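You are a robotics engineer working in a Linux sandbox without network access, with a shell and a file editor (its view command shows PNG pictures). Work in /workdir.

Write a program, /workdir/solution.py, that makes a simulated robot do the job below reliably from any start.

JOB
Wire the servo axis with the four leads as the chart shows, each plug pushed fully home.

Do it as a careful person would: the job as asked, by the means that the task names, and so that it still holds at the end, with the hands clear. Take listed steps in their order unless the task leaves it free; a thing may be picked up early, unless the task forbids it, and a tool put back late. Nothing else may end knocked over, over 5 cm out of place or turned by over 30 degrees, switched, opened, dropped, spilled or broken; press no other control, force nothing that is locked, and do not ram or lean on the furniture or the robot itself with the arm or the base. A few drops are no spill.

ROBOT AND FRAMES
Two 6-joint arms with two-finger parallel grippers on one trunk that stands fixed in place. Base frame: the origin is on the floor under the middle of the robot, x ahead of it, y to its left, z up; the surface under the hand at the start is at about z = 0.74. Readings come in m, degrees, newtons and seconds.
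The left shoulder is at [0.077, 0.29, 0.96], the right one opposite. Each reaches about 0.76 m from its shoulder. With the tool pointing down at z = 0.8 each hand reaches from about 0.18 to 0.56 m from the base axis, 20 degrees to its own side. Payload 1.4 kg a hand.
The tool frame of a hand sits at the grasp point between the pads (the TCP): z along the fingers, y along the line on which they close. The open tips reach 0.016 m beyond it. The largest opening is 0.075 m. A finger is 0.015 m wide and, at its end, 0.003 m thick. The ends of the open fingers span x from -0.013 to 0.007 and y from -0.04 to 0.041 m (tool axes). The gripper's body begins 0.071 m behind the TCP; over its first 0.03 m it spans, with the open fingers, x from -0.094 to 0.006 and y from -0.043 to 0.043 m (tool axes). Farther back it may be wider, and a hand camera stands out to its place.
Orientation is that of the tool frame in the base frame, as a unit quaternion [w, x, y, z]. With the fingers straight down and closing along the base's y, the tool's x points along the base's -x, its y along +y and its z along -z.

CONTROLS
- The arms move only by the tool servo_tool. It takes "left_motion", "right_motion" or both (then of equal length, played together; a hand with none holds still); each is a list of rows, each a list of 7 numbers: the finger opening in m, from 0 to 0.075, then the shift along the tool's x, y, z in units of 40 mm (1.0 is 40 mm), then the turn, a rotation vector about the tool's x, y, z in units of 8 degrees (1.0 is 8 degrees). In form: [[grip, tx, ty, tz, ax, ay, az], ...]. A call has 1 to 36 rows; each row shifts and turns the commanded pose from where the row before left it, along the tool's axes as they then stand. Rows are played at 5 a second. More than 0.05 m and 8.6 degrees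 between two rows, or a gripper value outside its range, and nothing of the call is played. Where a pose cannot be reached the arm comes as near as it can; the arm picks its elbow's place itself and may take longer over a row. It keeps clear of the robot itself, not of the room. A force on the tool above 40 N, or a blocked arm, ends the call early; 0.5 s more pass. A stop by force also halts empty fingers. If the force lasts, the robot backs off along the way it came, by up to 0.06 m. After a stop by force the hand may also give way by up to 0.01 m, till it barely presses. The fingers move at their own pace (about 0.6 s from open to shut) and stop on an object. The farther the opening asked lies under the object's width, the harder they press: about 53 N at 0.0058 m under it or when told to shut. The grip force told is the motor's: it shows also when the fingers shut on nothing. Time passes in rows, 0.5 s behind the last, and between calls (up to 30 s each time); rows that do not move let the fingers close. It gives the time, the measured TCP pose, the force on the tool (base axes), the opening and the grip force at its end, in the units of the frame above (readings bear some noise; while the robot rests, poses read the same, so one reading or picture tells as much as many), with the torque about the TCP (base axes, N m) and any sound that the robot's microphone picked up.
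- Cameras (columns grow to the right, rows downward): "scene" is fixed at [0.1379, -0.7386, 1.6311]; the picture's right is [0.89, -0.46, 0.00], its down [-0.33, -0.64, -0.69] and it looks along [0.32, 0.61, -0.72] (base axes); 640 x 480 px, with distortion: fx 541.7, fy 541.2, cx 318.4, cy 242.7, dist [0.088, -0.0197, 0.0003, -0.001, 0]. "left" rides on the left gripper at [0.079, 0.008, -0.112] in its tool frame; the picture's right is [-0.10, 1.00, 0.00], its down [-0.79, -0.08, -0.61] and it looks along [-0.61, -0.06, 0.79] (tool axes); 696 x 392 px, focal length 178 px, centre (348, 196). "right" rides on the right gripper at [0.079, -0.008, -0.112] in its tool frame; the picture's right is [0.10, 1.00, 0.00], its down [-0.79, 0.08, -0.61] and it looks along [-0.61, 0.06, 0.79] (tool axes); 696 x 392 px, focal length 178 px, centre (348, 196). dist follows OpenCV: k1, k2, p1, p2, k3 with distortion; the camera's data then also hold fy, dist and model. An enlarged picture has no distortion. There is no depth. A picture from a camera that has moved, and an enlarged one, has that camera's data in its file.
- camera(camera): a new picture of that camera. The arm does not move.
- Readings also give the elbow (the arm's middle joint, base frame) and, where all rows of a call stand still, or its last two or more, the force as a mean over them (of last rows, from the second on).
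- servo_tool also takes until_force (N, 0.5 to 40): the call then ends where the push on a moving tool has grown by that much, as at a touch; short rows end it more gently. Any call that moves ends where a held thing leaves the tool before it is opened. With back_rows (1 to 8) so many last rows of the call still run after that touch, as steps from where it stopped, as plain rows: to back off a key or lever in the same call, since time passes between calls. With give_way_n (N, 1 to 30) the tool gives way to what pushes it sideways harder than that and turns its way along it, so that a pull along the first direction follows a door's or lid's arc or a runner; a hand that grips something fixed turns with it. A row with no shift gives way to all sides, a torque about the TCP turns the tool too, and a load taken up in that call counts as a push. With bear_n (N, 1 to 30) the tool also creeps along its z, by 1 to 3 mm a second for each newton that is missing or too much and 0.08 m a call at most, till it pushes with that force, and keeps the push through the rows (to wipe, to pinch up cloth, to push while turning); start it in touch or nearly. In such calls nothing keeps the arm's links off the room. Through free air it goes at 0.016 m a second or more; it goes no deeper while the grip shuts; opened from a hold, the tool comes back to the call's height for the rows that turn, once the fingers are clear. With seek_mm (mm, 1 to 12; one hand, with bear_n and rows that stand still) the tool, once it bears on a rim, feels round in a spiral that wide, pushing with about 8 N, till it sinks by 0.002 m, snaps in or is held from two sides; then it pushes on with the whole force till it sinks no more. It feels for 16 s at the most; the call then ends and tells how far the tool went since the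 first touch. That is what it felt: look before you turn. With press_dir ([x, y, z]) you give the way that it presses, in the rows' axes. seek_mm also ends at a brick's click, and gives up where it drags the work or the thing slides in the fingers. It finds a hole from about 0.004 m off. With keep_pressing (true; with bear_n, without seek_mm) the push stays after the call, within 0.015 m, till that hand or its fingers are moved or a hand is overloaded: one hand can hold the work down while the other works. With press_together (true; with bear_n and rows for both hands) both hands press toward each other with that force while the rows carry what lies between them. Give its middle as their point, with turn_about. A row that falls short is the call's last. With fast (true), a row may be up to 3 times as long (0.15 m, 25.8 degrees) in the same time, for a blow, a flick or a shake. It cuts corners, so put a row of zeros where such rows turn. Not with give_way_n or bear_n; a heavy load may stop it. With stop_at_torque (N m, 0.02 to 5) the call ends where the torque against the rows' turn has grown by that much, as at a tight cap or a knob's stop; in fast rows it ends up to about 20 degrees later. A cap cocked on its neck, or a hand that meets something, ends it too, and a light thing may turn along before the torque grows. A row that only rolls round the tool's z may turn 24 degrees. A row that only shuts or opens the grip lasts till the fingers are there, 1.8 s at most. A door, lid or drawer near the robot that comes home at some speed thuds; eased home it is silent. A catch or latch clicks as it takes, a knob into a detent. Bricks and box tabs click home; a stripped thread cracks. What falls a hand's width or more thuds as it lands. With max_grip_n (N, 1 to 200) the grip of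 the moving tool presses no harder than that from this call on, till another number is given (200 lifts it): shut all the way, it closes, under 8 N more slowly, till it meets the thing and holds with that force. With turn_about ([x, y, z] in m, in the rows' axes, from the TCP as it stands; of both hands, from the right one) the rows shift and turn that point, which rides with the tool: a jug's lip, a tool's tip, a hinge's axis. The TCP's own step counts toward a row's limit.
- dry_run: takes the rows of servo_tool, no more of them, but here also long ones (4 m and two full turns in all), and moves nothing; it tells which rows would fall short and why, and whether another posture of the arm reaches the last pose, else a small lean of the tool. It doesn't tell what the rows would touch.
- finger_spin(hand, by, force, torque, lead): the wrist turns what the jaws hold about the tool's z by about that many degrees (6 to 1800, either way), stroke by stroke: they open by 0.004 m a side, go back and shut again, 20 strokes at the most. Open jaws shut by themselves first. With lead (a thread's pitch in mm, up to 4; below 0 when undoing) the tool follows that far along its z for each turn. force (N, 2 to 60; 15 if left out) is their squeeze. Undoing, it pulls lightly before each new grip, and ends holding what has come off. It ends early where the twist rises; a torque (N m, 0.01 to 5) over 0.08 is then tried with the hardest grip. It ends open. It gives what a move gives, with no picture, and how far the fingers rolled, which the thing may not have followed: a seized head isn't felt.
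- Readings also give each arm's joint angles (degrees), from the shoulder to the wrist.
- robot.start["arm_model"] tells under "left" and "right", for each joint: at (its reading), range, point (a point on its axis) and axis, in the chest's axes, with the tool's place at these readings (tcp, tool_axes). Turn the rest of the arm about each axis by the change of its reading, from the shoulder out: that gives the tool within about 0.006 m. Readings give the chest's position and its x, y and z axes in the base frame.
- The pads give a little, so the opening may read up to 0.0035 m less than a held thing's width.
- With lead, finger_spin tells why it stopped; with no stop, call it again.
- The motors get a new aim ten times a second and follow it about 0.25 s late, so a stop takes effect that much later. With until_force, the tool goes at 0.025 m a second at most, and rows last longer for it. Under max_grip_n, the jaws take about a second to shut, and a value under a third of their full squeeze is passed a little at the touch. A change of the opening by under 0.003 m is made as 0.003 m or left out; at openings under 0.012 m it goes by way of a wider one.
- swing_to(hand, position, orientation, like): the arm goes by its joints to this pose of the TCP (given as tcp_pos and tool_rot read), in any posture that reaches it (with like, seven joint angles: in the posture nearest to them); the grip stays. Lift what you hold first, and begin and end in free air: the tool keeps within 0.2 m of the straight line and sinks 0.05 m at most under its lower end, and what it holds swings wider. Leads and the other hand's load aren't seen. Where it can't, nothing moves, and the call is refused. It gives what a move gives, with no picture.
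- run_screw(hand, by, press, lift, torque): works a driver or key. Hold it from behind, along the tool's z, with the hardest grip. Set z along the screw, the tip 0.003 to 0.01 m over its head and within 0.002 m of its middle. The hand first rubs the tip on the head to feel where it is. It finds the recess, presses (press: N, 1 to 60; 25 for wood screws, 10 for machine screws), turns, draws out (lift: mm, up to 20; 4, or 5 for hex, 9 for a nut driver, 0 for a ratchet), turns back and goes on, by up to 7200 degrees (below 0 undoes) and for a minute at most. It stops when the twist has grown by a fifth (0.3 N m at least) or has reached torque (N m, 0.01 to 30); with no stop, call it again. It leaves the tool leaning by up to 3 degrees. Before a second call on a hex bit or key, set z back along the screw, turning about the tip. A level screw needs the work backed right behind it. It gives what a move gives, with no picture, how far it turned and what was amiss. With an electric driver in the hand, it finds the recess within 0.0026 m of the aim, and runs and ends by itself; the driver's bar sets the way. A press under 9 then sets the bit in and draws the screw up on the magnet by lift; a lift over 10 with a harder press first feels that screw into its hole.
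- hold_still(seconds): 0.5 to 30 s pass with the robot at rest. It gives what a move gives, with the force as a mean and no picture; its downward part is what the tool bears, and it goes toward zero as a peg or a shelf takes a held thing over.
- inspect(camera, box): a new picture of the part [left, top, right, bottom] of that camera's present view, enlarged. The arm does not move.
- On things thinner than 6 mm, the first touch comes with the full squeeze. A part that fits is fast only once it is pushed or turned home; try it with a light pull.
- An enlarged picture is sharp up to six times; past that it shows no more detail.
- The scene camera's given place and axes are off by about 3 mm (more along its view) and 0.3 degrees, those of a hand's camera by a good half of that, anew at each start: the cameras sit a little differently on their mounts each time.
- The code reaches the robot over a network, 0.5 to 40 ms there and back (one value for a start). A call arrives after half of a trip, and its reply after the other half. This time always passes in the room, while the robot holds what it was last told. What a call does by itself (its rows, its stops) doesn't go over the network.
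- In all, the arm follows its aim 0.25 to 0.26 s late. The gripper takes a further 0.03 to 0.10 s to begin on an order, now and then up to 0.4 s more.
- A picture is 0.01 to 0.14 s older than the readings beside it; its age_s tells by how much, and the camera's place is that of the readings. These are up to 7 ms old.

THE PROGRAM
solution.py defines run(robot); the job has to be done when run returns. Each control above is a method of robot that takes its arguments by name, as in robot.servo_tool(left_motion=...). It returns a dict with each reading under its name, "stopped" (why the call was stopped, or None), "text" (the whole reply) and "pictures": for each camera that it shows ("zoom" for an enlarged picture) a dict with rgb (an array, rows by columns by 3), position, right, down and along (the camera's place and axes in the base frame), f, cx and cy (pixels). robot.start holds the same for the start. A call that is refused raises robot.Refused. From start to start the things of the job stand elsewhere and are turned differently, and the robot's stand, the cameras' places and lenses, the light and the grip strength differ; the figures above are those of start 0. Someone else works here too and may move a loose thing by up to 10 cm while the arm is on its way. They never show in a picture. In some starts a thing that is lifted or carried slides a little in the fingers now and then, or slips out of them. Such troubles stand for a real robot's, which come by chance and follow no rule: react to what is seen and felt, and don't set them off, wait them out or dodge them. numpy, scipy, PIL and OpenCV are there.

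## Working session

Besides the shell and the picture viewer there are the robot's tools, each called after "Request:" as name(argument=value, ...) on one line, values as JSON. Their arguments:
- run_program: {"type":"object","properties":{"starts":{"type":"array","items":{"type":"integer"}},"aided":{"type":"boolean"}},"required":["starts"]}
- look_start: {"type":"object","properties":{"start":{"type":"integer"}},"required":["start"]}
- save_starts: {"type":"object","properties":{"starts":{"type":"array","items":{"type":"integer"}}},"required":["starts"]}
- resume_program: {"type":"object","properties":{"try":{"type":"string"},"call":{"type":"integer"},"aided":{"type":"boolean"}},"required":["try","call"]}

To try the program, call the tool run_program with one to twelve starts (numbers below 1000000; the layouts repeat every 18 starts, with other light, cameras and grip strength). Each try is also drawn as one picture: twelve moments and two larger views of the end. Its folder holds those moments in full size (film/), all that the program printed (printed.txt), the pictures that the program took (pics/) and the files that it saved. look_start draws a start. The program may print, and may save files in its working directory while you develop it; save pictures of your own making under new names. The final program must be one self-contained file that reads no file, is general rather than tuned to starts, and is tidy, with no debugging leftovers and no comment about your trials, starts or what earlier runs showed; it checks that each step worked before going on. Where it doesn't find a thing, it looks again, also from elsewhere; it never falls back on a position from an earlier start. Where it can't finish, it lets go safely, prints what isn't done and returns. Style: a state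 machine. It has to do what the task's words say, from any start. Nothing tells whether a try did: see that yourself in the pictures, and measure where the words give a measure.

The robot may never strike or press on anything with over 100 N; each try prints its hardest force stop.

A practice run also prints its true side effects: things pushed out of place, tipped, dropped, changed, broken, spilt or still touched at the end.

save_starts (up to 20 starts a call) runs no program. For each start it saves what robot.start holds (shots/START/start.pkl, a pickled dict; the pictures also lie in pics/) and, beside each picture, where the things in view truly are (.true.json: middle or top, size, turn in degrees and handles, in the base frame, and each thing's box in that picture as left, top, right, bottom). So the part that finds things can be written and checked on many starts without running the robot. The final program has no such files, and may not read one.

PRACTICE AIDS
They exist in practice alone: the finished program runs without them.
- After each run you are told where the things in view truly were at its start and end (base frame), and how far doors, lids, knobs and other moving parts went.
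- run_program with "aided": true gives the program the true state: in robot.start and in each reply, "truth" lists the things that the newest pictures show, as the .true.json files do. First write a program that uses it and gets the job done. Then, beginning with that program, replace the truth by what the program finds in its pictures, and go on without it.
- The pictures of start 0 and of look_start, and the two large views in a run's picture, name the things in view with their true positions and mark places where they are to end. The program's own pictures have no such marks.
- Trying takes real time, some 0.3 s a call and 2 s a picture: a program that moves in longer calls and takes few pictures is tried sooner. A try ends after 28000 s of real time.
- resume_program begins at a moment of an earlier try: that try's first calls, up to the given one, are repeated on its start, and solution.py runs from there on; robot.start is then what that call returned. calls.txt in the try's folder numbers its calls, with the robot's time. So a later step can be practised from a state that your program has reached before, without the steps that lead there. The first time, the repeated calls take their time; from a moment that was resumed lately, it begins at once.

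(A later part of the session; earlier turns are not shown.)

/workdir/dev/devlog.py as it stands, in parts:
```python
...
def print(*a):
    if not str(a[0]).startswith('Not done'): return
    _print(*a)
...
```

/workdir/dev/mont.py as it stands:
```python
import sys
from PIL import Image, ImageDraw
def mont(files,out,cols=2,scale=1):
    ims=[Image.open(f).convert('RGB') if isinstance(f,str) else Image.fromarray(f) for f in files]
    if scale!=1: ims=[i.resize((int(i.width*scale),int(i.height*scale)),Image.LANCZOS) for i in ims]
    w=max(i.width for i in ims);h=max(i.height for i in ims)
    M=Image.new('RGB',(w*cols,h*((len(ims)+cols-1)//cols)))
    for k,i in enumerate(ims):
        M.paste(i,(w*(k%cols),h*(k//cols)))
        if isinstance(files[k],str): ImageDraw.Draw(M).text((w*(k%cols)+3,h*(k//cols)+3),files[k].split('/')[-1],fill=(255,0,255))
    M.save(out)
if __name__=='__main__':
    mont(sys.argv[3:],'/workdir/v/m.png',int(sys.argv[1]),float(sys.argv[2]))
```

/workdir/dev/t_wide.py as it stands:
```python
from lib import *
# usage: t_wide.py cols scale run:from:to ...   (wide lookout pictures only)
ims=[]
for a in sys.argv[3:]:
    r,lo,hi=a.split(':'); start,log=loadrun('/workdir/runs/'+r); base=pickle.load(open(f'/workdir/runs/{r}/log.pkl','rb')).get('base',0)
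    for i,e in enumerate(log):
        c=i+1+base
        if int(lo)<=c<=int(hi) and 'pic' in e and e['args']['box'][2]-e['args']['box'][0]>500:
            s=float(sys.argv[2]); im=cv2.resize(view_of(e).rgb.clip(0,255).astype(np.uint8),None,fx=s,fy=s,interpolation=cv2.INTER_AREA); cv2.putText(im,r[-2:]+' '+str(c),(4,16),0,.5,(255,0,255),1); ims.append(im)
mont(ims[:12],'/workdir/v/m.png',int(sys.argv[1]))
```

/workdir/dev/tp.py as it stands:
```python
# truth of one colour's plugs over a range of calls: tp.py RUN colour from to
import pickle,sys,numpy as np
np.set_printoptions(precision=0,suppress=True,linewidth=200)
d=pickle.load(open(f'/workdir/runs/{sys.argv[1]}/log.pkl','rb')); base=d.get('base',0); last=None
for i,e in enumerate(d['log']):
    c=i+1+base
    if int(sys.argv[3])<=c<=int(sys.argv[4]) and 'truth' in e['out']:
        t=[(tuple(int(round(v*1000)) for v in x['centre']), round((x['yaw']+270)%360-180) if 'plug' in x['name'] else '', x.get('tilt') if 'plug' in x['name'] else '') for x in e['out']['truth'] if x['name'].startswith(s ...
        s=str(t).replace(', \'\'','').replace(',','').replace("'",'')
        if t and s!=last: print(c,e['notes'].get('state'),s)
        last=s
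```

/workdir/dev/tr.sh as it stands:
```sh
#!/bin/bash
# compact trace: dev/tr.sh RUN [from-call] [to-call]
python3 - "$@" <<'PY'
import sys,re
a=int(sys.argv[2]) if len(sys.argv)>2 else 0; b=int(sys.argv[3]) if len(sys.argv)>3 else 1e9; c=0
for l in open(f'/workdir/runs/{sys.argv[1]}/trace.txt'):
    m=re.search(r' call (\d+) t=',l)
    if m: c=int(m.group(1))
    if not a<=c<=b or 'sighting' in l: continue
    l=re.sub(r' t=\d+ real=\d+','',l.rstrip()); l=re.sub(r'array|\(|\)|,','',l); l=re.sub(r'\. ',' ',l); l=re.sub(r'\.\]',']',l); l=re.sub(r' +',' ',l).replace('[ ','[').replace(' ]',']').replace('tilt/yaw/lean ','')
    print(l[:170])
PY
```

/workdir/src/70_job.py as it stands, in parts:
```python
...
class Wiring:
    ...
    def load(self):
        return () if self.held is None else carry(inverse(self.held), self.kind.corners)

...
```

Request:
run_program(starts=[38,39,41,42,43,45,46,48,50,62,51,68], aided=true)

```text
start 38: the program ran to its end; ended at 779 s after 394 calls; force stops 0; side effects: none; picture: runs/037_start38/film.png
truly, at the start (base frame, m): red power lead middle [0.635, 0.393, 0.744]; red plug middle [0.628, 0.502, 0.748], turned -16.0 degrees; red plug middle [0.714, 0.477, 0.748], turned -16.0 degrees; green network lead middle [0.449, 0.294, 0.743]; green plug middle [0.391, 0.366, 0.747], turned 33.0 degrees; green plug middle [0.467, 0.414, 0.747], turned 33.0 degrees; yellow encoder lead middle [0.375, -0.151, 0.743]; yellow plug middle [0.356, -0.261, 0.747], turned -166.0 degrees; yellow plug middle [0.443, -0.239, 0.747], turned -166.0 degrees; orange motor lead middle [0.526, -0.232, 0.749]; orange plug middle [0.517, -0.31, 0.75], turned -148.0 degrees; orange plug middle [0.593, -0.262, 0.75],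 turned -148.0 degrees
truly, at the end (base frame, m): red power lead middle [0.373, 0.204, 0.772]; red plug middle [0.466, 0.292, 0.785], turned -90.0 degrees; red plug middle [0.466, 0.107, 0.785], turned -90.0 degrees; green network lead middle [0.376, 0.148, 0.769]; green plug middle [0.467, 0.172, 0.785], turned -90.0 degrees; green plug middle [0.467, 0.064, 0.785], turned -90.0 degrees; yellow encoder lead middle [0.363, -0.076, 0.773]; yellow plug middle [0.462, -0.126, 0.785], turned -87.0 degrees; yellow plug middle [0.463, -0.022, 0.785], turned -90.0 degrees; orange motor lead middle [0.403, -0.112, 0.781]; orange plug middle [0.464, -0.169, 0.785], turned -90.0 degrees; orange plug middle [0.464, -0.065, 0.785], turned -90.0 degrees
done 8 real 1251s setbacks 5 find drag reach drag check

start 39: the program ran to its end; ended at 693 s after 348 calls; force stops 0; side effects: none; picture: runs/037_start39/film.png
truly, at the start (base frame, m): red power lead middle [0.665, 0.283, 0.744]; red plug middle [0.59, 0.366, 0.748], turned 18.0 degrees; red plug middle [0.676, 0.394, 0.748], turned 18.0 degrees; green network lead middle [0.332, 0.286, 0.743]; green plug middle [0.327, 0.399, 0.747], turned -21.0 degrees; green plug middle [0.411, 0.367, 0.747], turned -21.0 degrees; yellow encoder lead middle [0.416, -0.442, 0.743]; yellow plug middle [0.442, -0.55, 0.747], turned -143.0 degrees; yellow plug middle [0.513, -0.495, 0.747], turned -143.0 degrees; orange motor lead middle [0.567, -0.319, 0.745]; orange plug middle [0.525, -0.414, 0.75], turned -168.0 degrees; orange plug middle [0.613, -0.395, 0.75], turned -168.0 degrees
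truly, at the end (base frame, m): red power lead middle [0.373, 0.099, 0.771]; red plug middle [0.466, 0.192, 0.785], turned -89.0 degrees; red plug middle [0.466, 0.007, 0.785], turned -90.0 degrees; green network lead middle [0.366, 0.018, 0.767]; green plug middle [0.467, 0.072, 0.785], turned -90.0 degrees; green plug middle [0.467, -0.036, 0.785], turned -90.0 degrees; yellow encoder lead middle [0.364, -0.173, 0.767]; yellow plug middle [0.463, -0.225, 0.785], turned -90.0 degrees; yellow plug middle [0.463, -0.122, 0.785], turned -90.0 degrees; orange motor lead middle [0.379, -0.2, 0.78]; orange plug middle [0.464, -0.269, 0.786], turned -91.0 degrees; orange plug middle [0.464, -0.165, 0.785], turned -90.0 degrees
done 8 real 1134s setbacks 0

start 41: the program ran to its end; ended at 1174 s after 590 calls; force stops 0; side effects: none; picture: runs/037_start41/film.png
truly, at the start (base frame, m): red power lead middle [0.553, 0.36, 0.744]; red plug middle [0.443, 0.406, 0.748], turned 22.0 degrees; red plug middle [0.526, 0.44, 0.748], turned 22.0 degrees; green network lead middle [0.534, 0.463, 0.743]; green plug middle [0.442, 0.53, 0.747], turned 31.0 degrees; green plug middle [0.519, 0.576, 0.747], turned 31.0 degrees; yellow encoder lead middle [0.42, -0.144, 0.743]; yellow plug middle [0.375, -0.246, 0.747], turned -180.0 degrees; yellow plug middle [0.465, -0.246, 0.747], turned 180.0 degrees; orange motor lead middle [0.574, -0.223, 0.745]; orange plug middle [0.536, -0.318, 0.75], turned -176.0 degrees; orange plug middle [0.626, -0.311, 0.75], turned -176.0 degrees
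truly, at the end (base frame, m): red power lead middle [0.364, 0.128, 0.778]; red plug middle [0.421, 0.158, 0.748], turned -139.0 degrees; red plug middle [0.466, 0.107, 0.785], turned -89.0 degrees; green network lead middle [0.38, 0.152, 0.799]; green plug middle [0.46, 0.169, 0.783], turned -81.0 degrees; green plug middle [0.467, 0.064, 0.785], turned -91.0 degrees; yellow encoder lead middle [0.364, -0.074, 0.769]; yellow plug middle [0.463, -0.125, 0.785], turned -90.0 degrees; yellow plug middle [0.463, -0.022, 0.785], turned -90.0 degrees; orange motor lead middle [0.372, -0.117, 0.774]; orange plug middle [0.464, -0.169, 0.785], turned -90.0 degrees; orange plug middle [0.464, -0.065, 0.785], turned -90.0 degrees; wiring chart middle [0.806, 0.006, 0.873], turned -95.0 degrees
Traceback (most recent call last):
  File "solution.py", line 2020, in run
    state = state()
  File "solution.py", line 1966, in g
    if _time.time() - T0 > globals().get('WATCHDOG', 1900): raise RuntimeError('watchdog')
                                                            ^^^^^^^^^^^^^^^^^^^^^^^^^^^^^^
RuntimeError: watchdog

done 6 real 1905s setbacks 22 find reach reach reach find drag find drag find find find drag find drag check check find drag find drag find drag

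start 42: the program ran to its end; ended at 724 s after 361 calls; force stops 0; side effects: none; picture: runs/037_start42/film.png
truly, at the start (base frame, m): red power lead middle [0.718, 0.327, 0.744]; red plug middle [0.634, 0.402, 0.748], turned 24.0 degrees; red plug middle [0.716, 0.439, 0.748], turned 24.0 degrees; green network lead middle [0.416, 0.248, 0.743]; green plug middle [0.359, 0.346, 0.747], turned 7.0 degrees; green plug middle [0.448, 0.356, 0.747], turned 7.0 degrees; yellow encoder lead middle [0.427, -0.399, 0.743]; yellow plug middle [0.354, -0.483, 0.747], turned 163.0 degrees; yellow plug middle [0.44, -0.509, 0.747], turned 163.0 degrees; orange motor lead middle [0.646, -0.301, 0.746]; orange plug middle [0.664, -0.365, 0.75], turned -165.0 degrees; orange plug middle [0.751, -0.341, 0.75], turned -165.0 degrees
truly, at the end (base frame, m): red power lead middle [0.373, 0.099, 0.772]; red plug middle [0.466, 0.192, 0.785], turned -90.0 degrees; red plug middle [0.466, 0.007, 0.785], turned -90.0 degrees; green network lead middle [0.366, 0.018, 0.767]; green plug middle [0.467, 0.072, 0.785], turned -90.0 degrees; green plug middle [0.467, -0.036, 0.785], turned -90.0 degrees; yellow encoder lead middle [0.365, -0.174, 0.765]; yellow plug middle [0.463, -0.225, 0.785], turned -90.0 degrees; yellow plug middle [0.463, -0.122, 0.785], turned -90.0 degrees; orange motor lead middle [0.393, -0.26, 0.775]; orange plug middle [0.464, -0.269, 0.785], turned -90.0 degrees; orange plug middle [0.464, -0.165, 0.785], turned -90.0 degrees
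done 8 real 1196s setbacks 2 find drag

start 43: the program ran to its end; ended at 680 s after 341 calls; force stops 0; side effects: none; picture: runs/037_start43/film.png
truly, at the start (base frame, m): red plug middle [0.685, 0.253, 0.748], turned -33.0 degrees; green network lead middle [0.342, 0.194, 0.743]; green plug middle [0.331, 0.307, 0.747], turned -18.0 degrees; green plug middle [0.416, 0.28, 0.747], turned -17.0 degrees; yellow encoder lead middle [0.398, -0.256, 0.743]; yellow plug middle [0.32, -0.336, 0.747], turned 159.0 degrees; yellow plug middle [0.404, -0.368, 0.747], turned 159.0 degrees; orange motor lead middle [0.604, -0.346, 0.745]; orange plug middle [0.584, -0.454, 0.75], turned -170.0 degrees; orange plug middle [0.672, -0.438, 0.75], turned -170.0 degrees
truly, at the end (base frame, m): red power lead middle [0.387, 0.112, 0.779]; red plug middle [0.466, 0.192, 0.785], turned -90.0 degrees; red plug middle [0.466, 0.007, 0.785], turned -90.0 degrees; green network lead middle [0.366, 0.018, 0.769]; green plug middle [0.467, 0.072, 0.785], turned -90.0 degrees; green plug middle [0.467, -0.036, 0.785], turned -90.0 degrees; yellow encoder lead middle [0.364, -0.173, 0.769]; yellow plug middle [0.463, -0.225, 0.785], turned -90.0 degrees; yellow plug middle [0.463, -0.122, 0.785], turned -90.0 degrees; orange motor lead middle [0.363, -0.222, 0.774]; orange plug middle [0.464, -0.269, 0.785], turned -90.0 degrees; orange plug middle [0.464, -0.165, 0.785], turned -90.0 degrees
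done 8 real 1079s setbacks 0

start 45: the program ran to its end; ended at 675 s after 340 calls; force stops 0; side effects: none; picture: runs/037_start45/film.png
truly, at the start (base frame, m): red power lead middle [0.601, 0.341, 0.744]; red plug middle [0.532, 0.429, 0.748], turned 14.0 degrees; red plug middle [0.619, 0.451, 0.748], turned 14.0 degrees; green network lead middle [0.412, 0.292, 0.743]; green plug middle [0.323, 0.362, 0.747], turned 28.0 degrees; green plug middle [0.402, 0.405, 0.747], turned 28.0 degrees; yellow encoder lead middle [0.376, -0.241, 0.743]; yellow plug middle [0.365, -0.352, 0.747], turned -162.0 degrees; yellow plug middle [0.451, -0.324, 0.747], turned -162.0 degrees; orange motor lead middle [0.565, -0.348, 0.745]; orange plug middle [0.54, -0.457, 0.75], turned -169.0 degrees; orange plug middle [0.628, -0.441, 0.75], turned -170.0 degrees
truly, at the end (base frame, m): red power lead middle [0.373, 0.099, 0.771]; red plug middle [0.466, 0.192, 0.785], turned -89.0 degrees; red plug middle [0.466, 0.007, 0.785], turned -91.0 degrees; green network lead middle [0.366, 0.018, 0.767]; green plug middle [0.467, 0.072, 0.785], turned -90.0 degrees; green plug middle [0.468, -0.036, 0.785], turned -90.0 degrees; yellow encoder lead middle [0.364, -0.173, 0.769]; yellow plug middle [0.463, -0.225, 0.785], turned -90.0 degrees; yellow plug middle [0.463, -0.122, 0.785], turned -90.0 degrees; orange motor lead middle [0.362, -0.216, 0.774]; orange plug middle [0.464, -0.269, 0.785], turned -90.0 degrees; orange plug middle [0.464, -0.165, 0.785], turned -90.0 degrees
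done 8 real 1058s setbacks 0

start 46: the program ran to its end; ended at 679 s after 342 calls; force stops 0; side effects: none; picture: runs/037_start46/film.png
truly, at the start (base frame, m): red power lead middle [0.5, 0.399, 0.744]; red plug middle [0.512, 0.51, 0.748], turned -30.0 degrees; red plug middle [0.59, 0.465, 0.748], turned -30.0 degrees; green network lead middle [0.317, 0.257, 0.743]; green plug middle [0.292, 0.367, 0.747], turned -10.0 degrees; green plug middle [0.38, 0.351, 0.747], turned -10.0 degrees; yellow encoder lead middle [0.416, -0.233, 0.743]; yellow plug middle [0.393, -0.342, 0.747], turned -168.0 degrees; yellow plug middle [0.481, -0.324, 0.747], turned -168.0 degrees; orange motor lead middle [0.54, -0.354, 0.745]; orange plug middle [0.515, -0.467, 0.75], turned -166.0 degrees; orange plug middle [0.603, -0.445, 0.75], turned -166.0 degrees
truly, at the end (base frame, m): red power lead middle [0.373, 0.149, 0.773]; red plug middle [0.466, 0.242, 0.786], turned -90.0 degrees; red plug middle [0.466, 0.057, 0.785], turned -90.0 degrees; green network lead middle [0.366, 0.069, 0.767]; green plug middle [0.467, 0.122, 0.785], turned -91.0 degrees; green plug middle [0.467, 0.014, 0.785], turned -90.0 degrees; yellow encoder lead middle [0.364, -0.124, 0.769]; yellow plug middle [0.464, -0.175, 0.785], turned -90.0 degrees; yellow plug middle [0.463, -0.072, 0.785], turned -90.0 degrees; orange motor lead middle [0.362, -0.16, 0.774]; orange plug middle [0.464, -0.219, 0.785], turned -90.0 degrees; orange plug middle [0.464, -0.115, 0.785], turned -90.0 degrees
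done 8 real 1053s setbacks 0

start 48: the program ran to its end; ended at 740 s after 371 calls; force stops 0; side effects: none; picture: runs/037_start48/film.png
truly, at the start (base frame, m): red plug middle [0.544, 0.352, 0.748], turned 10.0 degrees; green network lead middle [0.386, 0.233, 0.743]; green plug middle [0.338, 0.336, 0.747], turned 1.0 degrees; green plug middle [0.428, 0.338, 0.747], turned 2.0 degrees; yellow encoder lead middle [0.567, -0.419, 0.743]; yellow plug middle [0.47, -0.473, 0.747], turned 143.0 degrees; yellow plug middle [0.542, -0.527, 0.747], turned 143.0 degrees; orange motor lead middle [0.664, -0.387, 0.745]; orange plug middle [0.632, -0.492, 0.75], turned -177.0 degrees; orange plug middle [0.722, -0.487, 0.75], turned -177.0 degrees
truly, at the end (base frame, m): red power lead middle [0.38, 0.111, 0.772]; red plug middle [0.466, 0.192, 0.785], turned -90.0 degrees; red plug middle [0.466, 0.007, 0.785], turned -90.0 degrees; green network lead middle [0.367, 0.018, 0.766]; green plug middle [0.467, 0.072, 0.785], turned -90.0 degrees; green plug middle [0.467, -0.036, 0.785], turned -90.0 degrees; yellow encoder lead middle [0.364, -0.174, 0.768]; yellow plug middle [0.463, -0.225, 0.785], turned -90.0 degrees; yellow plug middle [0.463, -0.122, 0.785], turned -90.0 degrees; orange motor lead middle [0.362, -0.222, 0.773]; orange plug middle [0.464, -0.269, 0.785], turned -90.0 degrees; orange plug middle [0.464, -0.165, 0.785], turned -91.0 degrees
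done 8 real 1192s setbacks 1 align

start 50: the program ran to its end; ended at 1072 s after 541 calls; force stops 0; side effects: none; picture: runs/037_start50/film.png
truly, at the start (base frame, m): red power lead middle [0.624, 0.253, 0.754]; red plug middle [0.522, 0.308, 0.748], turned 30.0 degrees; red plug middle [0.6, 0.353, 0.748], turned 30.0 degrees; green network lead middle [0.524, 0.321, 0.743]; green plug middle [0.477, 0.424, 0.747], turned 1.0 degrees; green plug middle [0.567, 0.426, 0.747], turned 1.0 degrees; yellow encoder lead middle [0.539, -0.427, 0.743]; yellow plug middle [0.462, -0.508, 0.747], turned 160.0 degrees; yellow plug middle [0.546, -0.539, 0.747], turned 160.0 degrees; orange motor lead middle [0.577, -0.315, 0.745]; orange plug middle [0.551, -0.408, 0.75], turned -166.0 degrees; orange plug middle [0.638, -0.386, 0.75], turned -166.0 degrees
truly, at the end (base frame, m): red power lead middle [0.376, 0.101, 0.771]; red plug middle [0.466, 0.192, 0.785], turned -90.0 degrees; red plug middle [0.466, 0.007, 0.785], turned -90.0 degrees; green network lead middle [0.369, 0.027, 0.763]; green plug middle [0.467, 0.072, 0.785], turned -90.0 degrees; green plug middle [0.467, -0.036, 0.785], turned -90.0 degrees; yellow encoder lead middle [0.428, -0.204, 0.759]; yellow plug middle [0.463, -0.225, 0.785], turned 91.0 degrees; yellow plug middle [0.463, -0.122, 0.785], turned -89.0 degrees; orange motor lead middle [0.443, -0.212, 0.762]; orange plug middle [0.464, -0.269, 0.785], turned -94.0 degrees; orange plug middle [0.464, -0.165, 0.785], turned -90.0 degrees
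done 8 real 1734s setbacks 7 shift_grip put_down put_down check find drag find

start 62: the program ran to its end; ended at 1319 s after 717 calls; force stops 0; side effects: rig yellow lead b is still touched; picture: runs/037_start62/film.png
truly, at the start (base frame, m): red power lead middle [0.552, 0.244, 0.746]; red plug middle [0.451, 0.288, 0.748], turned 3.0 degrees; red plug middle [0.541, 0.293, 0.748], turned 3.0 degrees; green network lead middle [0.476, 0.289, 0.743]; green plug middle [0.439, 0.39, 0.747], turned 1.0 degrees; green plug middle [0.529, 0.392, 0.747], turned 1.0 degrees; yellow encoder lead middle [0.394, -0.368, 0.743]; yellow plug middle [0.34, -0.466, 0.747], turned 175.0 degrees; yellow plug middle [0.429, -0.474, 0.747], turned 175.0 degrees; orange plug middle [0.742, -0.356, 0.75], turned -158.0 degrees
truly, at the end (base frame, m): red power lead middle [0.439, 0.079, 0.767]; red plug middle [0.516, 0.192, 0.785], turned -90.0 degrees; red plug middle [0.516, 0.007, 0.785], turned -91.0 degrees; green network lead middle [0.364, 0.196, 0.745]; green plug middle [0.402, 0.344, 0.747], turned -20.0 degrees; green plug middle [0.448, 0.069, 0.75], turned -160.0 degrees; yellow encoder lead middle [0.414, -0.173, 0.768]; yellow plug middle [0.513, -0.225, 0.785], turned -90.0 degrees; yellow plug middle [0.514, -0.122, 0.785], turned -90.0 degrees; orange motor lead middle [0.431, -0.252, 0.774]; orange plug middle [0.514, -0.269, 0.785], turned -90.0 degrees; orange plug middle [0.514, -0.165, 0.785], turned -90.0 degrees; wiring chart middle [0.788, 0.022, 0.873], turned -87.0 degrees
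Traceback (most recent call last):
  File "solution.py", line 2020, in run
    state = state()
  File "solution.py", line 1970, in g
    r = f(self, *a, **k)
  File "solution.py", line 1966, in g
    if _time.time() - T0 > globals().get('WATCHDOG', 1900): raise RuntimeError('watchdog')
                                                            ^^^^^^^^^^^^^^^^^^^^^^^^^^^^^^
RuntimeError: watchdog

done 5 real 1944s setbacks 31 find reach shift_grip find drag reach enter align reach reach reach find reach reach reach find reach reach reach find reach reach reach find reach re

start 51: the program ran to its end; ended at 842 s after 433 calls; force stops 0; side effects: none; picture: runs/037_start51/film.png
truly, at the start (base frame, m): red plug middle [0.687, 0.342, 0.748], turned -18.0 degrees; green network lead middle [0.379, 0.235, 0.743]; green plug middle [0.298, 0.315, 0.747], turned 22.0 degrees; green plug middle [0.382, 0.348, 0.747], turned 22.0 degrees; yellow encoder lead middle [0.457, -0.404, 0.743]; yellow plug middle [0.425, -0.51, 0.747], turned -173.0 degrees; yellow plug middle [0.514, -0.5, 0.747], turned -173.0 degrees; orange motor lead middle [0.576, -0.313, 0.749]; orange plug middle [0.563, -0.411, 0.75], turned -150.0 degrees; orange plug middle [0.641, -0.366, 0.75], turned -150.0 degrees
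truly, at the end (base frame, m): red power lead middle [0.375, 0.107, 0.772]; red plug middle [0.466, 0.191, 0.785], turned -88.0 degrees; red plug middle [0.466, 0.007, 0.785], turned -91.0 degrees; green network lead middle [0.366, 0.018, 0.767]; green plug middle [0.467, 0.072, 0.785], turned -90.0 degrees; green plug middle [0.467, -0.036, 0.785], turned -90.0 degrees; yellow encoder lead middle [0.364, -0.173, 0.767]; yellow plug middle [0.463, -0.225, 0.785], turned -90.0 degrees; yellow plug middle [0.463, -0.122, 0.785], turned -90.0 degrees; orange motor lead middle [0.385, -0.201, 0.785]; orange plug middle [0.464, -0.269, 0.785], turned -90.0 degrees; orange plug middle [0.464, -0.165, 0.785], turned -90.0 degrees
done 8 real 1311s setbacks 4 reach reach reach find

start 68: the program ran to its end; ended at 1255 s after 619 calls; force stops 0; side effects: rig red lead a on the floor; rig red lead b on the floor; picture: runs/037_start68/film.png
truly, at the start (base frame, m): red power lead middle [0.624, 0.253, 0.754]; red plug middle [0.522, 0.308, 0.748], turned 30.0 degrees; red plug middle [0.6, 0.353, 0.748], turned 30.0 degrees; green network lead middle [0.524, 0.321, 0.743]; green plug middle [0.477, 0.424, 0.747], turned 1.0 degrees; green plug middle [0.567, 0.426, 0.747], turned 1.0 degrees; yellow encoder lead middle [0.539, -0.427, 0.743]; yellow plug middle [0.462, -0.508, 0.747], turned 160.0 degrees; yellow plug middle [0.546, -0.539, 0.747], turned 160.0 degrees; orange motor lead middle [0.577, -0.315, 0.745]; orange plug middle [0.551, -0.408, 0.75], turned -166.0 degrees; orange plug middle [0.638, -0.386, 0.75], turned -166.0 degrees
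truly, at the end (base frame, m): red plug middle [0.271, 0.136, 0.008], turned 171.0 degrees; red plug middle [0.178, 0.179, 0.008], turned -152.0 degrees; green network lead middle [0.368, 0.015, 0.763]; green plug middle [0.467, 0.072, 0.785], turned -89.0 degrees; green plug middle [0.467, -0.036, 0.785], turned -90.0 degrees; yellow encoder lead middle [0.404, -0.203, 0.765]; yellow plug middle [0.463, -0.225, 0.785], turned 89.0 degrees; yellow plug middle [0.463, -0.122, 0.785], turned -90.0 degrees; orange motor lead middle [0.432, -0.242, 0.784]; orange plug middle [0.464, -0.27, 0.785], turned -87.0 degrees; orange plug middle [0.463, -0.166, 0.785], turned -87.0 degrees; wiring chart middle [0.748, 0.036, 0.873], turned -95.0 degrees
Traceback (most recent call last):
  File "solution.py", line 2020, in run
    state = state()
  File "solution.py", line 1966, in g
    if _time.time() - T0 > globals().get('WATCHDOG', 1900): raise RuntimeError('watchdog')
                                                            ^^^^^^^^^^^^^^^^^^^^^^^^^^^^^^
RuntimeError: watchdog

done 6 real 1914s setbacks 23 shift_grip shift_grip shift_grip grip find drag find drag find drag find drag find drag find drag find drag find drag find drag find
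```

```bash
cd /workdir; python3 dev/sm.py 037_start41 037_start62 037_start68 037_start50 037_start38 037_start51 | sed 's/\[no plug to take hold of\]/[np]/g; s/\[no cable to take hold of\]/[nc]/g; s/\[fingers did not close on cab\]/[fc]/g; s/\[fingers did not get down\]/[fd]/g; s/\[plug had to be laid down aga\]/[again]/g' | grep -v ": Frg aE.P. ok c[^ ]*$" | cut -c1-520
```

```text
037_start38
  drive MOTOR@94: FtrgDl Frg aE2P3 ok c-0.0
  motor MOTOR@136: F[np] DRAG[fc]l Fr[no room for fingers] DRAG[fc]l Frg aE2P4 ok c-0.25
  drive IN@186: FrgDSg aE2P4 ok c-0.25
  controller NET@227: FrgDSg aE2P3 ok c-0.5
  drive 24 V@262: FtrgDl Frg aE3P4 ok c-0.75
  supply OUT@310: Frg aE2P3 ok c-0.75 c-0.25 c-0.5 c-0.5 c-0.0 c0.25 c1.51.01.5[plug is not fully home]
  drive MOTOR@355: REGRIPP5 ok c-0.5 c-0.0 c0.25 c-0.5 c-0.25 c-0.5 c-0.5 c-0.75
037_start41
  drive ENC@35: FrgDSg aE2P4 ok c-0.25
  drive MOTOR@103: FtrgDl Frg aE2P4 ok c-0.5
  drive IN@178: FtrgDl Frg aE2P4 ok c-0.25
  controller NET@224: FrgDSg aE2P5 ok c-0.5
  drive 24 V@262: FrgDSl FrgDSg aE2P4 ok c-0.25
  supply OUT@317: F[np] DRAGHAUL<stopped in row 27 (left hand): the f>l FrgDSl Fr[plug is not where it was] Fr[fd]l Fr[fd]l F[np] DRAG[fc]l F[np] DRAG[fc]l F[np] DRAGHAUL<stopped in row 22 (left hand): the f>l F[np] DRAGHAUL<stopped in row 24 (left hand): the f>l F[np] DRAG[fc]l F[np] DRAG[fc]l c2.01.01.0[plug has come out]
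  drive IN@452: Frg aE2P4 ok c0.25 c8.07.58.0[plug has come out]
  controller NET@490: F[np] DRAG[fc]l F[np] DRAG[fc]l F[np] DRAG[fc]l Fr TRACEBACK
037_start50
  drive ENC@34: FtrgDl Frg aE2P4 ok c-0.0
  motor ENC@86: FrgDS[hand did not get behind plug]l FrgDSl Frg aE2P4 ok c-0.5
  drive MOTOR@145: FrgDSgDSg aE2P4 ok c-0.75
  motor MOTOR@194: FrgDSl FrgDSl Frg aE2P4 ok c-0.75
  drive IN@262: FtrgDl Frg aE2P3 ok c-0.25
  controller NET@308: FrgDSg aE2P3 ok c-0.5
  drive 24 V@342: FrgDSl FrgDSl FrgDSl FrgDSl FrgD[again]Sl FrgD[again]Sg aE2P2 ok c3.25[plug is not fully home] REGRIPP3 ok c-0.5
  supply OUT@475: F[np] DRAG[fc]l F[np] DRAGHAULl Frg aE2P3 ok c-0.25 c-0.0 c-0.25 c-0.25 c0.25 c-0.25 c-0.75 c-0.75
037_start51
  drive ENC@34: FtrgDl Frg aE2P4 ok c-0.0
  drive MOTOR@108: FtrgDl Frg aE2P4 ok c-1.0
  drive IN@186: FrgDSg aE2P4 ok c-0.25
  controller NET@226: FrgDSg aE3P4 ok c-0.5
  drive 24 V@267: Ftr[plug's place stays unsure] Ftr[plug is not where it was] Ftr[fd]l F[np] DRAGHAULl FtrgDl FrgDSg aE2P4 ok c-0.25
  supply OUT@373: FrgDSg aE4P4 ok c-0.0 c-0.0 c-0.25 c-0.25 c0.25 c-0.5 c-1.0 c-0.5
037_start62
  drive MOTOR@97: F[np] DRAGHAULl Ftr[fd]l FtrgDl Frg aE2P4 ok c-0.5
  drive IN@199: FrgDS[hand did not get behind plug]l F[np] DRAG<None ['heard: thud']>[fc]l Fr[fd]l Frg aE[nose did not go in]11b a[plug has to be taken anew]DSl Fr[fd]l Fr[fd]l Fr[fd]l F[np] DRAGHAULl Fr[fd]l Fr[fd]l Fr[fd]l F[np]
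  controller NET@425: Fr[fd]l Fr[fd]l Fr[fd]l F[np] DRAGHAULl Fr[fd]l Fr[fd]l Fr[fd]l F[np] DRAGHAULl Fr[fd]l Fr[fd]l Fr[fd]l F[np] DRAGHAULl FrgDSl Fr[fd]l Fr[fd]l
  supply OUT@653: Frg aE5P4 ok c-1.0 c-0.0 c1.251.251.25[plug is not fully home]
  drive ENC@700: REGRIPP TRACEBACK
037_start68
  drive ENC@34: FtrgDl Frg aE2P4 ok c0.25
  motor ENC@89: FrgDSl FrgDS[hand did not get behind plug]l Frg aE2P3 ok c-0.75
  drive MOTOR@150: FrgDS<stopped in row 5 (right hand): the h>[hand did not get behind plug]l Frg aE4P4 ok c-0.5
  motor MOTOR@206: FrgDSl FrgDSl FrgDS[hand did not get behind plug]l Frg aE3P5 ok c0.75
  drive IN@285: FtrgDl FrgDSgDSg[fingers did not close on plu]l Frg aE3P4 ok c-0.25
  controller NET@361: FrgDSg aE2P4 ok c-0.25
  drive 24 V@397: FrgDSl FrgDSl<None ['heard: thud, thud']> F[np] DRAG[nc] F[np]t DRAG[nc] F[np]t DRAG[nc] F[np]t DRAG[nc] F[np]t DRAG[nc] F[np]t DRAG[nc] F[np]t DRAG[nc]
  supply OUT@565: F[np]t DRAG[nc] F[np]t DRAG[nc] F[np]t TRACEBACK
```

```bash
cd /workdir/dev && python3 - <<'E'
from lib import *
ims=[]
for s in (5,8,14):
    import glob
    r={5:'037_start41',8:'037_start62',14:'037_start68'}[s]
    for f in sorted(glob.glob(f'/workdir/runs/{r}/film/*'))[:0]: pass
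    print(sorted(x.split('/')[-1] for x in glob.glob(f'/workdir/runs/{r}/film/*')))
E
python3 t_wide.py 3 0.6 037_start41:150:330
```

```text
['00_0s.png', '01_43s.png', '02_85s.png', '03_132s.png', '04_194s.png', '05_274s.png', '06_388s.png', '07_541s.png', '08_751s.png', '09_881s.png', '10_1031s.png', '11_1174s.png']
['00_0s.png', '01_41s.png', '02_83s.png', '03_148s.png', '04_216s.png', '05_308s.png', '06_440s.png', '07_608s.png', '08_788s.png', '09_977s.png', '10_1146s.png', '11_1319s.png']
['00_0s.png', '01_44s.png', '02_91s.png', '03_139s.png', '04_202s.png', '05_292s.png', '06_416s.png', '07_586s.png', '08_808s.png', '09_947s.png', '10_1113s.png', '11_1255s.png']
```

View /workdir/v/m.png

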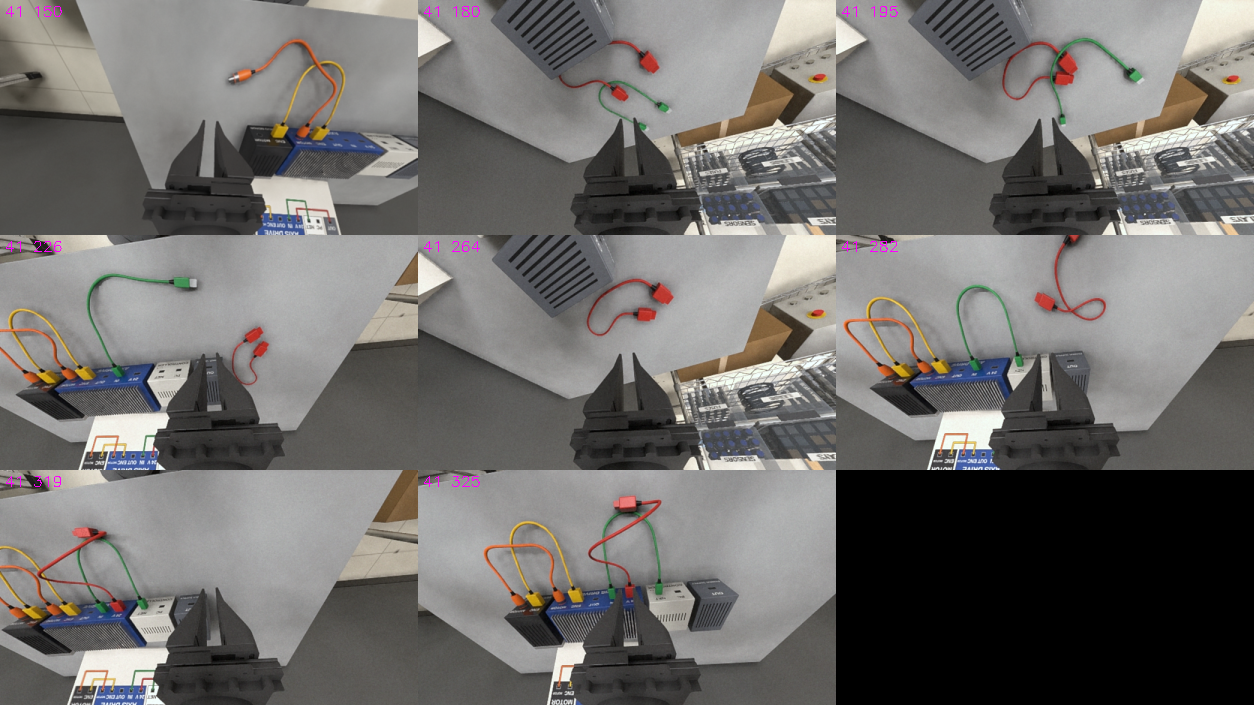

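```bash
cd /workdir && dev/tr.sh 037_start62 199 345 | grep -v "^ mouth" | cut -c1-140 | grep -v "^LET_GO\|^DRAW" | head -90
```

```text
FIND drive IN call 199
 plug 202 [540.5 383.4 743.9] [90.2 0.8 0.7] true [[529 392 747] 91.0 90]
 plug 203 [448.6 381.8 745.7] [89.7 0.6 -0] true [[439 390 747] 91.0 90]
 grasp 10 0 0 False 18 False true [[439 390 747] 91.0 90 [529 392 747] 91.0 90]
REACH drive IN call 203
 plug 205 [539.1 378.7 745.6] [89.6 1 -1.2] true [[529 392 747] 91.0 90]
GRIP drive IN call 208
 held 211 True tip [-14.2 -0.2 -3.5] [7 0 0] w 0.0141 0.68
PUT_DOWN drive IN call 212
SHIFT_GRIP drive IN call 214
 SETBACK the hand did not get behind the plug
FIND drive IN call 218
 plug 221 None true [[399 79 894] 14.0 78]
 plug 222 None true [[399 79 894] 14.0 78]
 plug 223 None true [[399 79 894] 14.0 78]
 plug 226 None true [[526 240 865] 76.0 107]
 plug 227 None true [[526 241 865] 76.0 107]
 plug 230 None true [[424 361 894] 27.0 78]
 plug 231 None true [[424 362 894] 27.0 78]
 plug 234 None true [[604 309 867] 17.0 107]
 plug 235 None true [[604 309 867] 17.0 107]
 plug 236 None true [[605 309 867] 17.0 107]
 plug 237 None true [[605 309 867] 17.0 107]
 plug 240 None true [[416 309 894] 6.0 78]
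 plug 241 None true [[416 309 894] 6.0 78]
 plug 244 None true [[390 69 887] 6.0 93]
 plug 245 None true [[390 69 887] 6.0 93]
 plug 246 None true [[390 69 887] 6.0 93]
 plug 249 None true [[501 447 866] 66.0 107]
 plug 250 None true [[501 447 866] 66.0 107]
 plug 251 None true [[501 447 866] 66.0 107]
 plug 254 None true [[353 222 886] 65.0 99]
 plug 255 None true [[353 222 886] 65.0 99]
 plug 256 None true [[353 222 886] 65.0 99]
 plug 259 None true [[348 -86 866] -28.0 134]
 plug 260 None true [[348 -86 866] -28.0 134]
 plug 261 None true [[348 -86 866] -28.0 134]
 plug 262 None true [[348 -86 866] -28.0 134]
 plug 265 None true [[674 359 844] 31.0 107]
 plug 266 None true [[674 359 844] 31.0 107]
 plug 267 None true [[674 359 844] 31.0 107]
 plug 268 None true [[674 359 844] 31.0 107]
 plug 269 None true [[674 359 844] 31.0 107]
 plug 270 None true [[674 359 844] 31.0 107]
 SETBACK no plug to take hold of
 grasp 46 0 0 False 18 False true [[466 360 747] 134.0 90 [674 359 844] 31.0 107]
DRAG drive IN call 270
 ! 271 None ['heard: thud']
 SETBACK the fingers did not close on the cable
FIND drive IN call 276
 plug 279 [475.5 351.9 744.8] [127.5 0.9 1] true [[467 360 747] 128.0 90]
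 plug 280 [667 374.1 743.9] [30.4 1.1 -53.5] true [[652 382 750] 33.0 90]
 grasp 42 -12 0 False 18 True true [[467 360 747] 128.0 90 [652 382 750] 33.0 90]
REACH drive IN call 280
 plug 282 [664.3 367.3 750.5] [31.2 0.1 -53.4] true [[652 382 750] 33.0 90]
 plug 284 [664.8 364.9 750.5] [31 0.3 -53.5] true [[652 382 750] 33.0 90]
 SETBACK the fingers did not get down
FIND drive IN call 290
 plug 293 [475.9 350.9 745.1] [127.3 0.8 0.8] true [[467 360 747] 128.0 90]
 plug 294 [668.2 373.2 743.6] [29.3 0.5 28.9] true [[652 382 750] 33.0 90]
 grasp 42 0 0 False 18 False true [[467 360 747] 128.0 90 [652 382 750] 33.0 90]
REACH drive IN call 294
 plug 296 [664.5 367.4 751.4] [31.3 -0 37.1] true [[652 382 750] 33.0 90]
 plug 298 [664.3 365.5 750.7] [31.3 -0.3 37.2] true [[652 382 750] 33.0 90]
GRIP drive IN call 302
 held 305 True tip [-18.5 -0.2 1.6] [45 1 -1.3] w 0.0138 0.62
CARRY_OVER drive IN call 306
ALIGN drive IN call 307
 held 308 True tip [-19.5 -0.1 1.8] [45 1 -0] w 0.0138 0.6
ENTER drive IN call 309
 SETBACK the nose did not go in
BACK_OFF drive IN call 331
ALIGN drive IN call 334
 held 335 True tip [-16.7 -0.2 1.2] [45 1 -0] w 0.0138 0.59
 SETBACK the plug has to be taken anew
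PUT_DOWN drive IN call 335
SHIFT_GRIP drive IN call 337
FIND drive IN call 339
 plug 342 [470.1 74.6 744.7] [8.9 1.2 118.7] true [[463 86 750] 10.0 90]
 plug 343 [393.9 150.1 744.3] [73.3 3.9 -17.3] true [[387 159 749] 73.0 90]
 grasp 42 0 0 False 18 True true [[387 159 749] 73.0 90 [463 86 750] 10.0 90]
REACH drive IN call 343
 plug 345 [466.5 73.4 749.7] [8.6 0.1 119.2] true [[463 86 750] 10.0 90]
 SETBACK the fingers did not get down
```

```bash
cd /workdir/dev && python3 t_wide.py 3 0.6 037_start62:199:440
```

```text
(no output)
```

View /workdir/v/m.png

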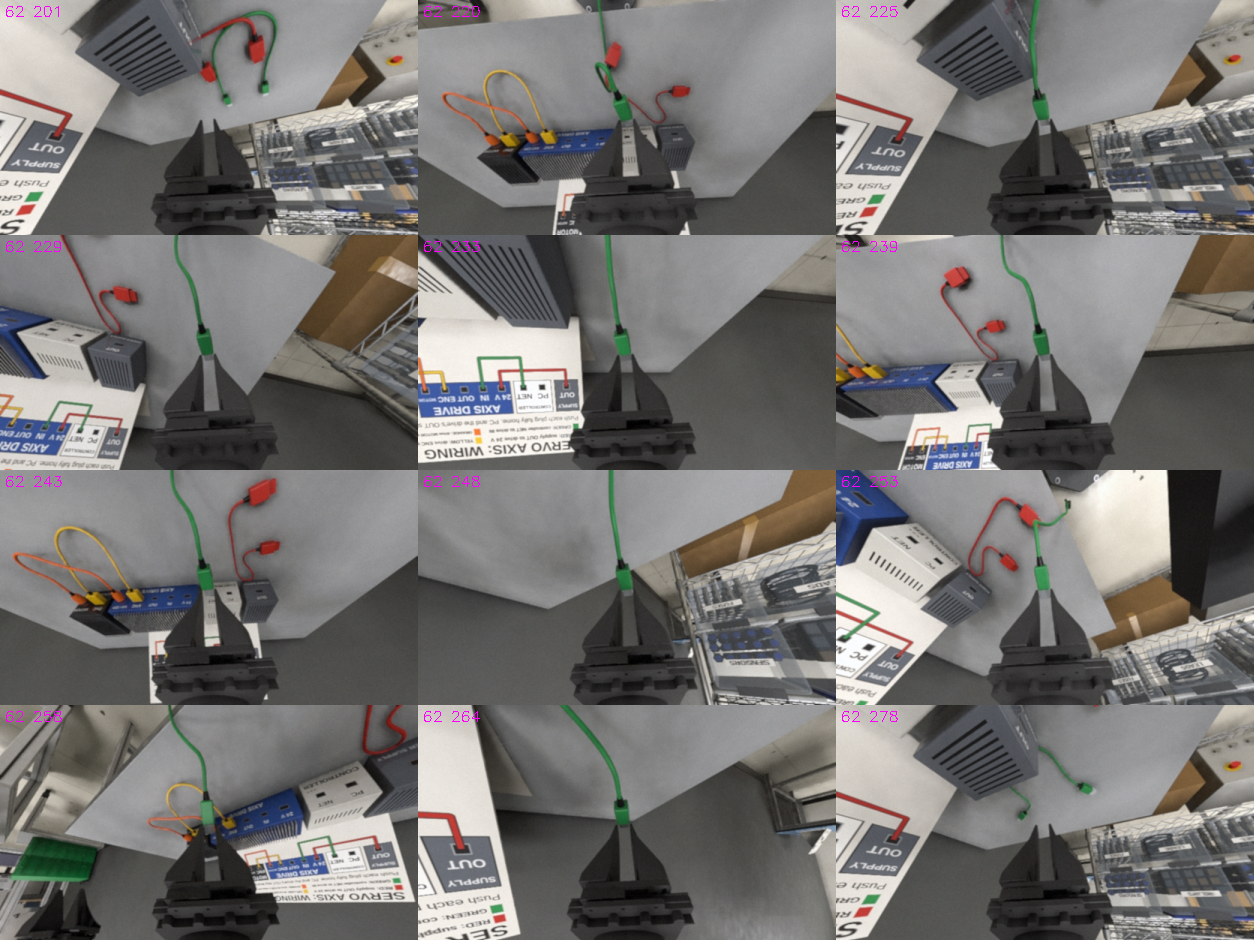

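```bash
cd /workdir/dev && python3 tp.py 037_start62 green 211 221; python3 - <<'E'
import pickle,numpy as np
np.set_printoptions(precision=0,suppress=True,linewidth=200)
d=pickle.load(open('/workdir/runs/037_start62/log.pkl','rb'))
for i,e in enumerate(d['log']):
    c=i+1
    if 212<c<222:
        r=e['readings']; print(c,e['name'],np.array(r['left_tcp_pos'])*1000,r['left_grip_width'],r['left_finger_force'],len(e['args'].get('left_motion',[])))
E
dev=1; ./tr.sh 037_start68 397 440 | cut -c1-150 | head -40; python3 tp.py 037_start68 red 285 440 | cut -c1-110 | awk 'NR%2==1' | tail -32;  python3 t_wide.py 3 0.6 037_start68:285:432
```

```text
211 grip [((475 288 750)) ((439 390 747) 91 90) ((526 390 773) 91 91)]
212 draw_out [((431 288 762)) ((433 376 747) 79 90) ((457 379 806) 45 88)]
213 put_down [((415 56 752)) ((341 101 747) 141 90) ((415 82 779) 15 88)]
214 put_down [((415 56 748)) ((341 101 747) 141 90) ((416 82 763) 15 88)]
215 shift_grip [((416 55 748)) ((341 101 747) 141 90) ((415 82 764) 18 90)]
216 shift_grip [((417 53 746)) ((341 100 747) 142 90) ((410 78 767) 24 107)]
217 let_go [((418 53 746)) ((341 100 747) 142 90) ((411 80 766) 30 103)]
218 let_go [((418 51 748)) ((341 100 747) 142 90) ((389 86 765) 67 99)]
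219 find [((353 52 803)) ((249 47 696) -98 35) ((399 79 895) 14 78)]
221 find [((353 52 803)) ((249 46 696) -98 34) ((399 79 894) 14 78)]
213 servo_tool [411.  82. 789.] 0.0141 53.3 17
214 servo_tool [412.  83. 773.] 0.0138 52.4 5
215 servo_tool [413.  82. 772.] 0.018 0.1 3
216 servo_tool [407.  79. 767.] 0.0183 1.0 8
217 servo_tool [410.  74. 768.] 0.0333 0.9 3
218 servo_tool [382.  79. 779.] 0.0333 0.1 6
219 servo_tool [414.  84. 916.] 0.0144 14.7 13
220 inspect [414.  84. 916.] 0.0144 14.7 0
221 inspect [414.  84. 916.] 0.0144 14.7 0
CHOOSE controller NET call 397
FIND drive 24 V call 397
 plug 402 [364.1 118.7 750] [122.9 1.7 0] true [[368 118 748] 123.0 91]
 plug 403 None true [[368 118 748] 123.0 91]
 plug 410 [287.4 -24.2 750.1] [159.3 1.2 -1.8] true [[291 -26 748] 160.0 90]
 grasp 25 0 0 True 18 False true [[291 -26 748] 160.0 90 [368 118 748] 123.0 91]
REACH drive 24 V call 410
 plug 412 [365.8 118.6 748.6] [122.6 1.5 0.2] true [[368 118 748] 123.0 91]
GRIP drive 24 V call 416
 held 419 True tip [-11.9 1.6 -5.6] [-24 1 -0] w 0.021 0.69
DRAW_OUT drive 24 V call 419
PUT_DOWN drive 24 V call 419
SHIFT_GRIP drive 24 V call 421
LET_GO drive 24 V call 421
FIND drive 24 V call 423
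 plug 426 [286.7 32.9 750] [-168.2 0.7 -0.8] true [[290 31 748] -168.0 90]
 plug 427 [341.3 165 750.4] [-153 3.1 0.3] true [[345 163 748] -153.0 90]
 grasp 10 0 0 True 18 False true [[290 31 748] -168.0 90 [345 163 748] -153.0 90]
REACH drive 24 V call 427
 plug 429 [340.9 163.8 748.2] [-152.8 0.3 -0.1] true [[345 163 748] -153.0 90]
GRIP drive 24 V call 430
 held 433 True tip [-11.9 1.2 -4.5] [-8 -1 0] w 0.021 0.71
DRAW_OUT drive 24 V call 433
PUT_DOWN drive 24 V call 433
SHIFT_GRIP drive 24 V call 435
LET_GO drive 24 V call 435
 ! 436 None ['heard: thud thud']
FIND drive 24 V call 437
 SETBACK no plug to take hold of
 grasp 10 0 0 True 18 False true [[271 136 8] -99.0 90 [178 179 8] -62.0 90]
285 choose [((624 253 754)) ((522 308 748) 120 90) ((600 353 748) 120 90)]
300 let_go [((599 262 748)) ((468 315 748) 140 90) ((600 354 748) 118 90)]
313 draw_out [((498 289 749)) ((351 324 750) 137 81) ((593 404 750) 60 95)]
315 put_down [((347 80 744)) ((244 140 748) 107 90) ((384 203 749) 87 94)]
317 shift_grip [((351 79 743)) ((241 140 748) 116 90) ((382 197 749) 90 94)]
319 grip [((356 78 746)) ((247 136 749) 117 86) ((380 196 750) 91 95)]
322 put_down [((353 59 744)) ((245 99 748) 109 90) ((379 191 749) 91 94)]
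324 shift_grip [((355 57 744)) ((242 99 748) 117 89) ((376 185 749) 93 94)]
327 let_go [((357 60 744)) ((242 99 748) 120 89) ((370 188 749) 97 94)]
337 grip [((357 61 744)) ((242 100 748) 121 89) ((370 187 749) 97 94)]
340 carry_over [((385 -3 745)) ((281 25 750) 111 87) ((371 123 749) 111 92)]
345 enter [((403 -1 745)) ((291 8 751) 128 88) ((370 121 749) 117 92)]
349 push [((406 0 745)) ((294 4 751) 132 88) ((370 120 748) 117 91)]
353 push [((410 0 745)) ((298 3 751) 133 88) ((369 120 748) 118 91)]
358 release [((413 1 745)) ((302 1 751) 134 89) ((369 118 748) 121 91)]
368 grip [((413 1 745)) ((302 2 751) 134 89) ((369 118 748) 122 91)]
371 put_down [((420 -9 745)) ((301 -73 752) 171 89) ((368 118 748) 122 91)]
373 shift_grip [((421 -11 745)) ((304 -79 752) 173 88) ((368 118 748) 122 91)]
381 enter [((415 2 745)) ((291 -26 748) 160 90) ((368 118 748) 123 91)]
418 grip [((414 4 759)) ((291 -26 748) 160 90) ((366 119 783) 123 91)]
421 put_down [((414 135 744)) ((291 29 748) -160 90) ((397 175 750) -107 90)]
423 let_go [((411 109 744)) ((290 31 748) -168 90) ((345 163 748) -153 90)]
432 grip [((410 110 755)) ((290 31 748) -170 90) ((343 166 779) -153 90)]
435 put_down [((266 148 704)) ((236 155 551) 99 11) ((390 202 755) 46 92)]
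437 let_go [((221 255 4)) ((271 136 8) -99 90) ((178 179 8) -62 90)]
```

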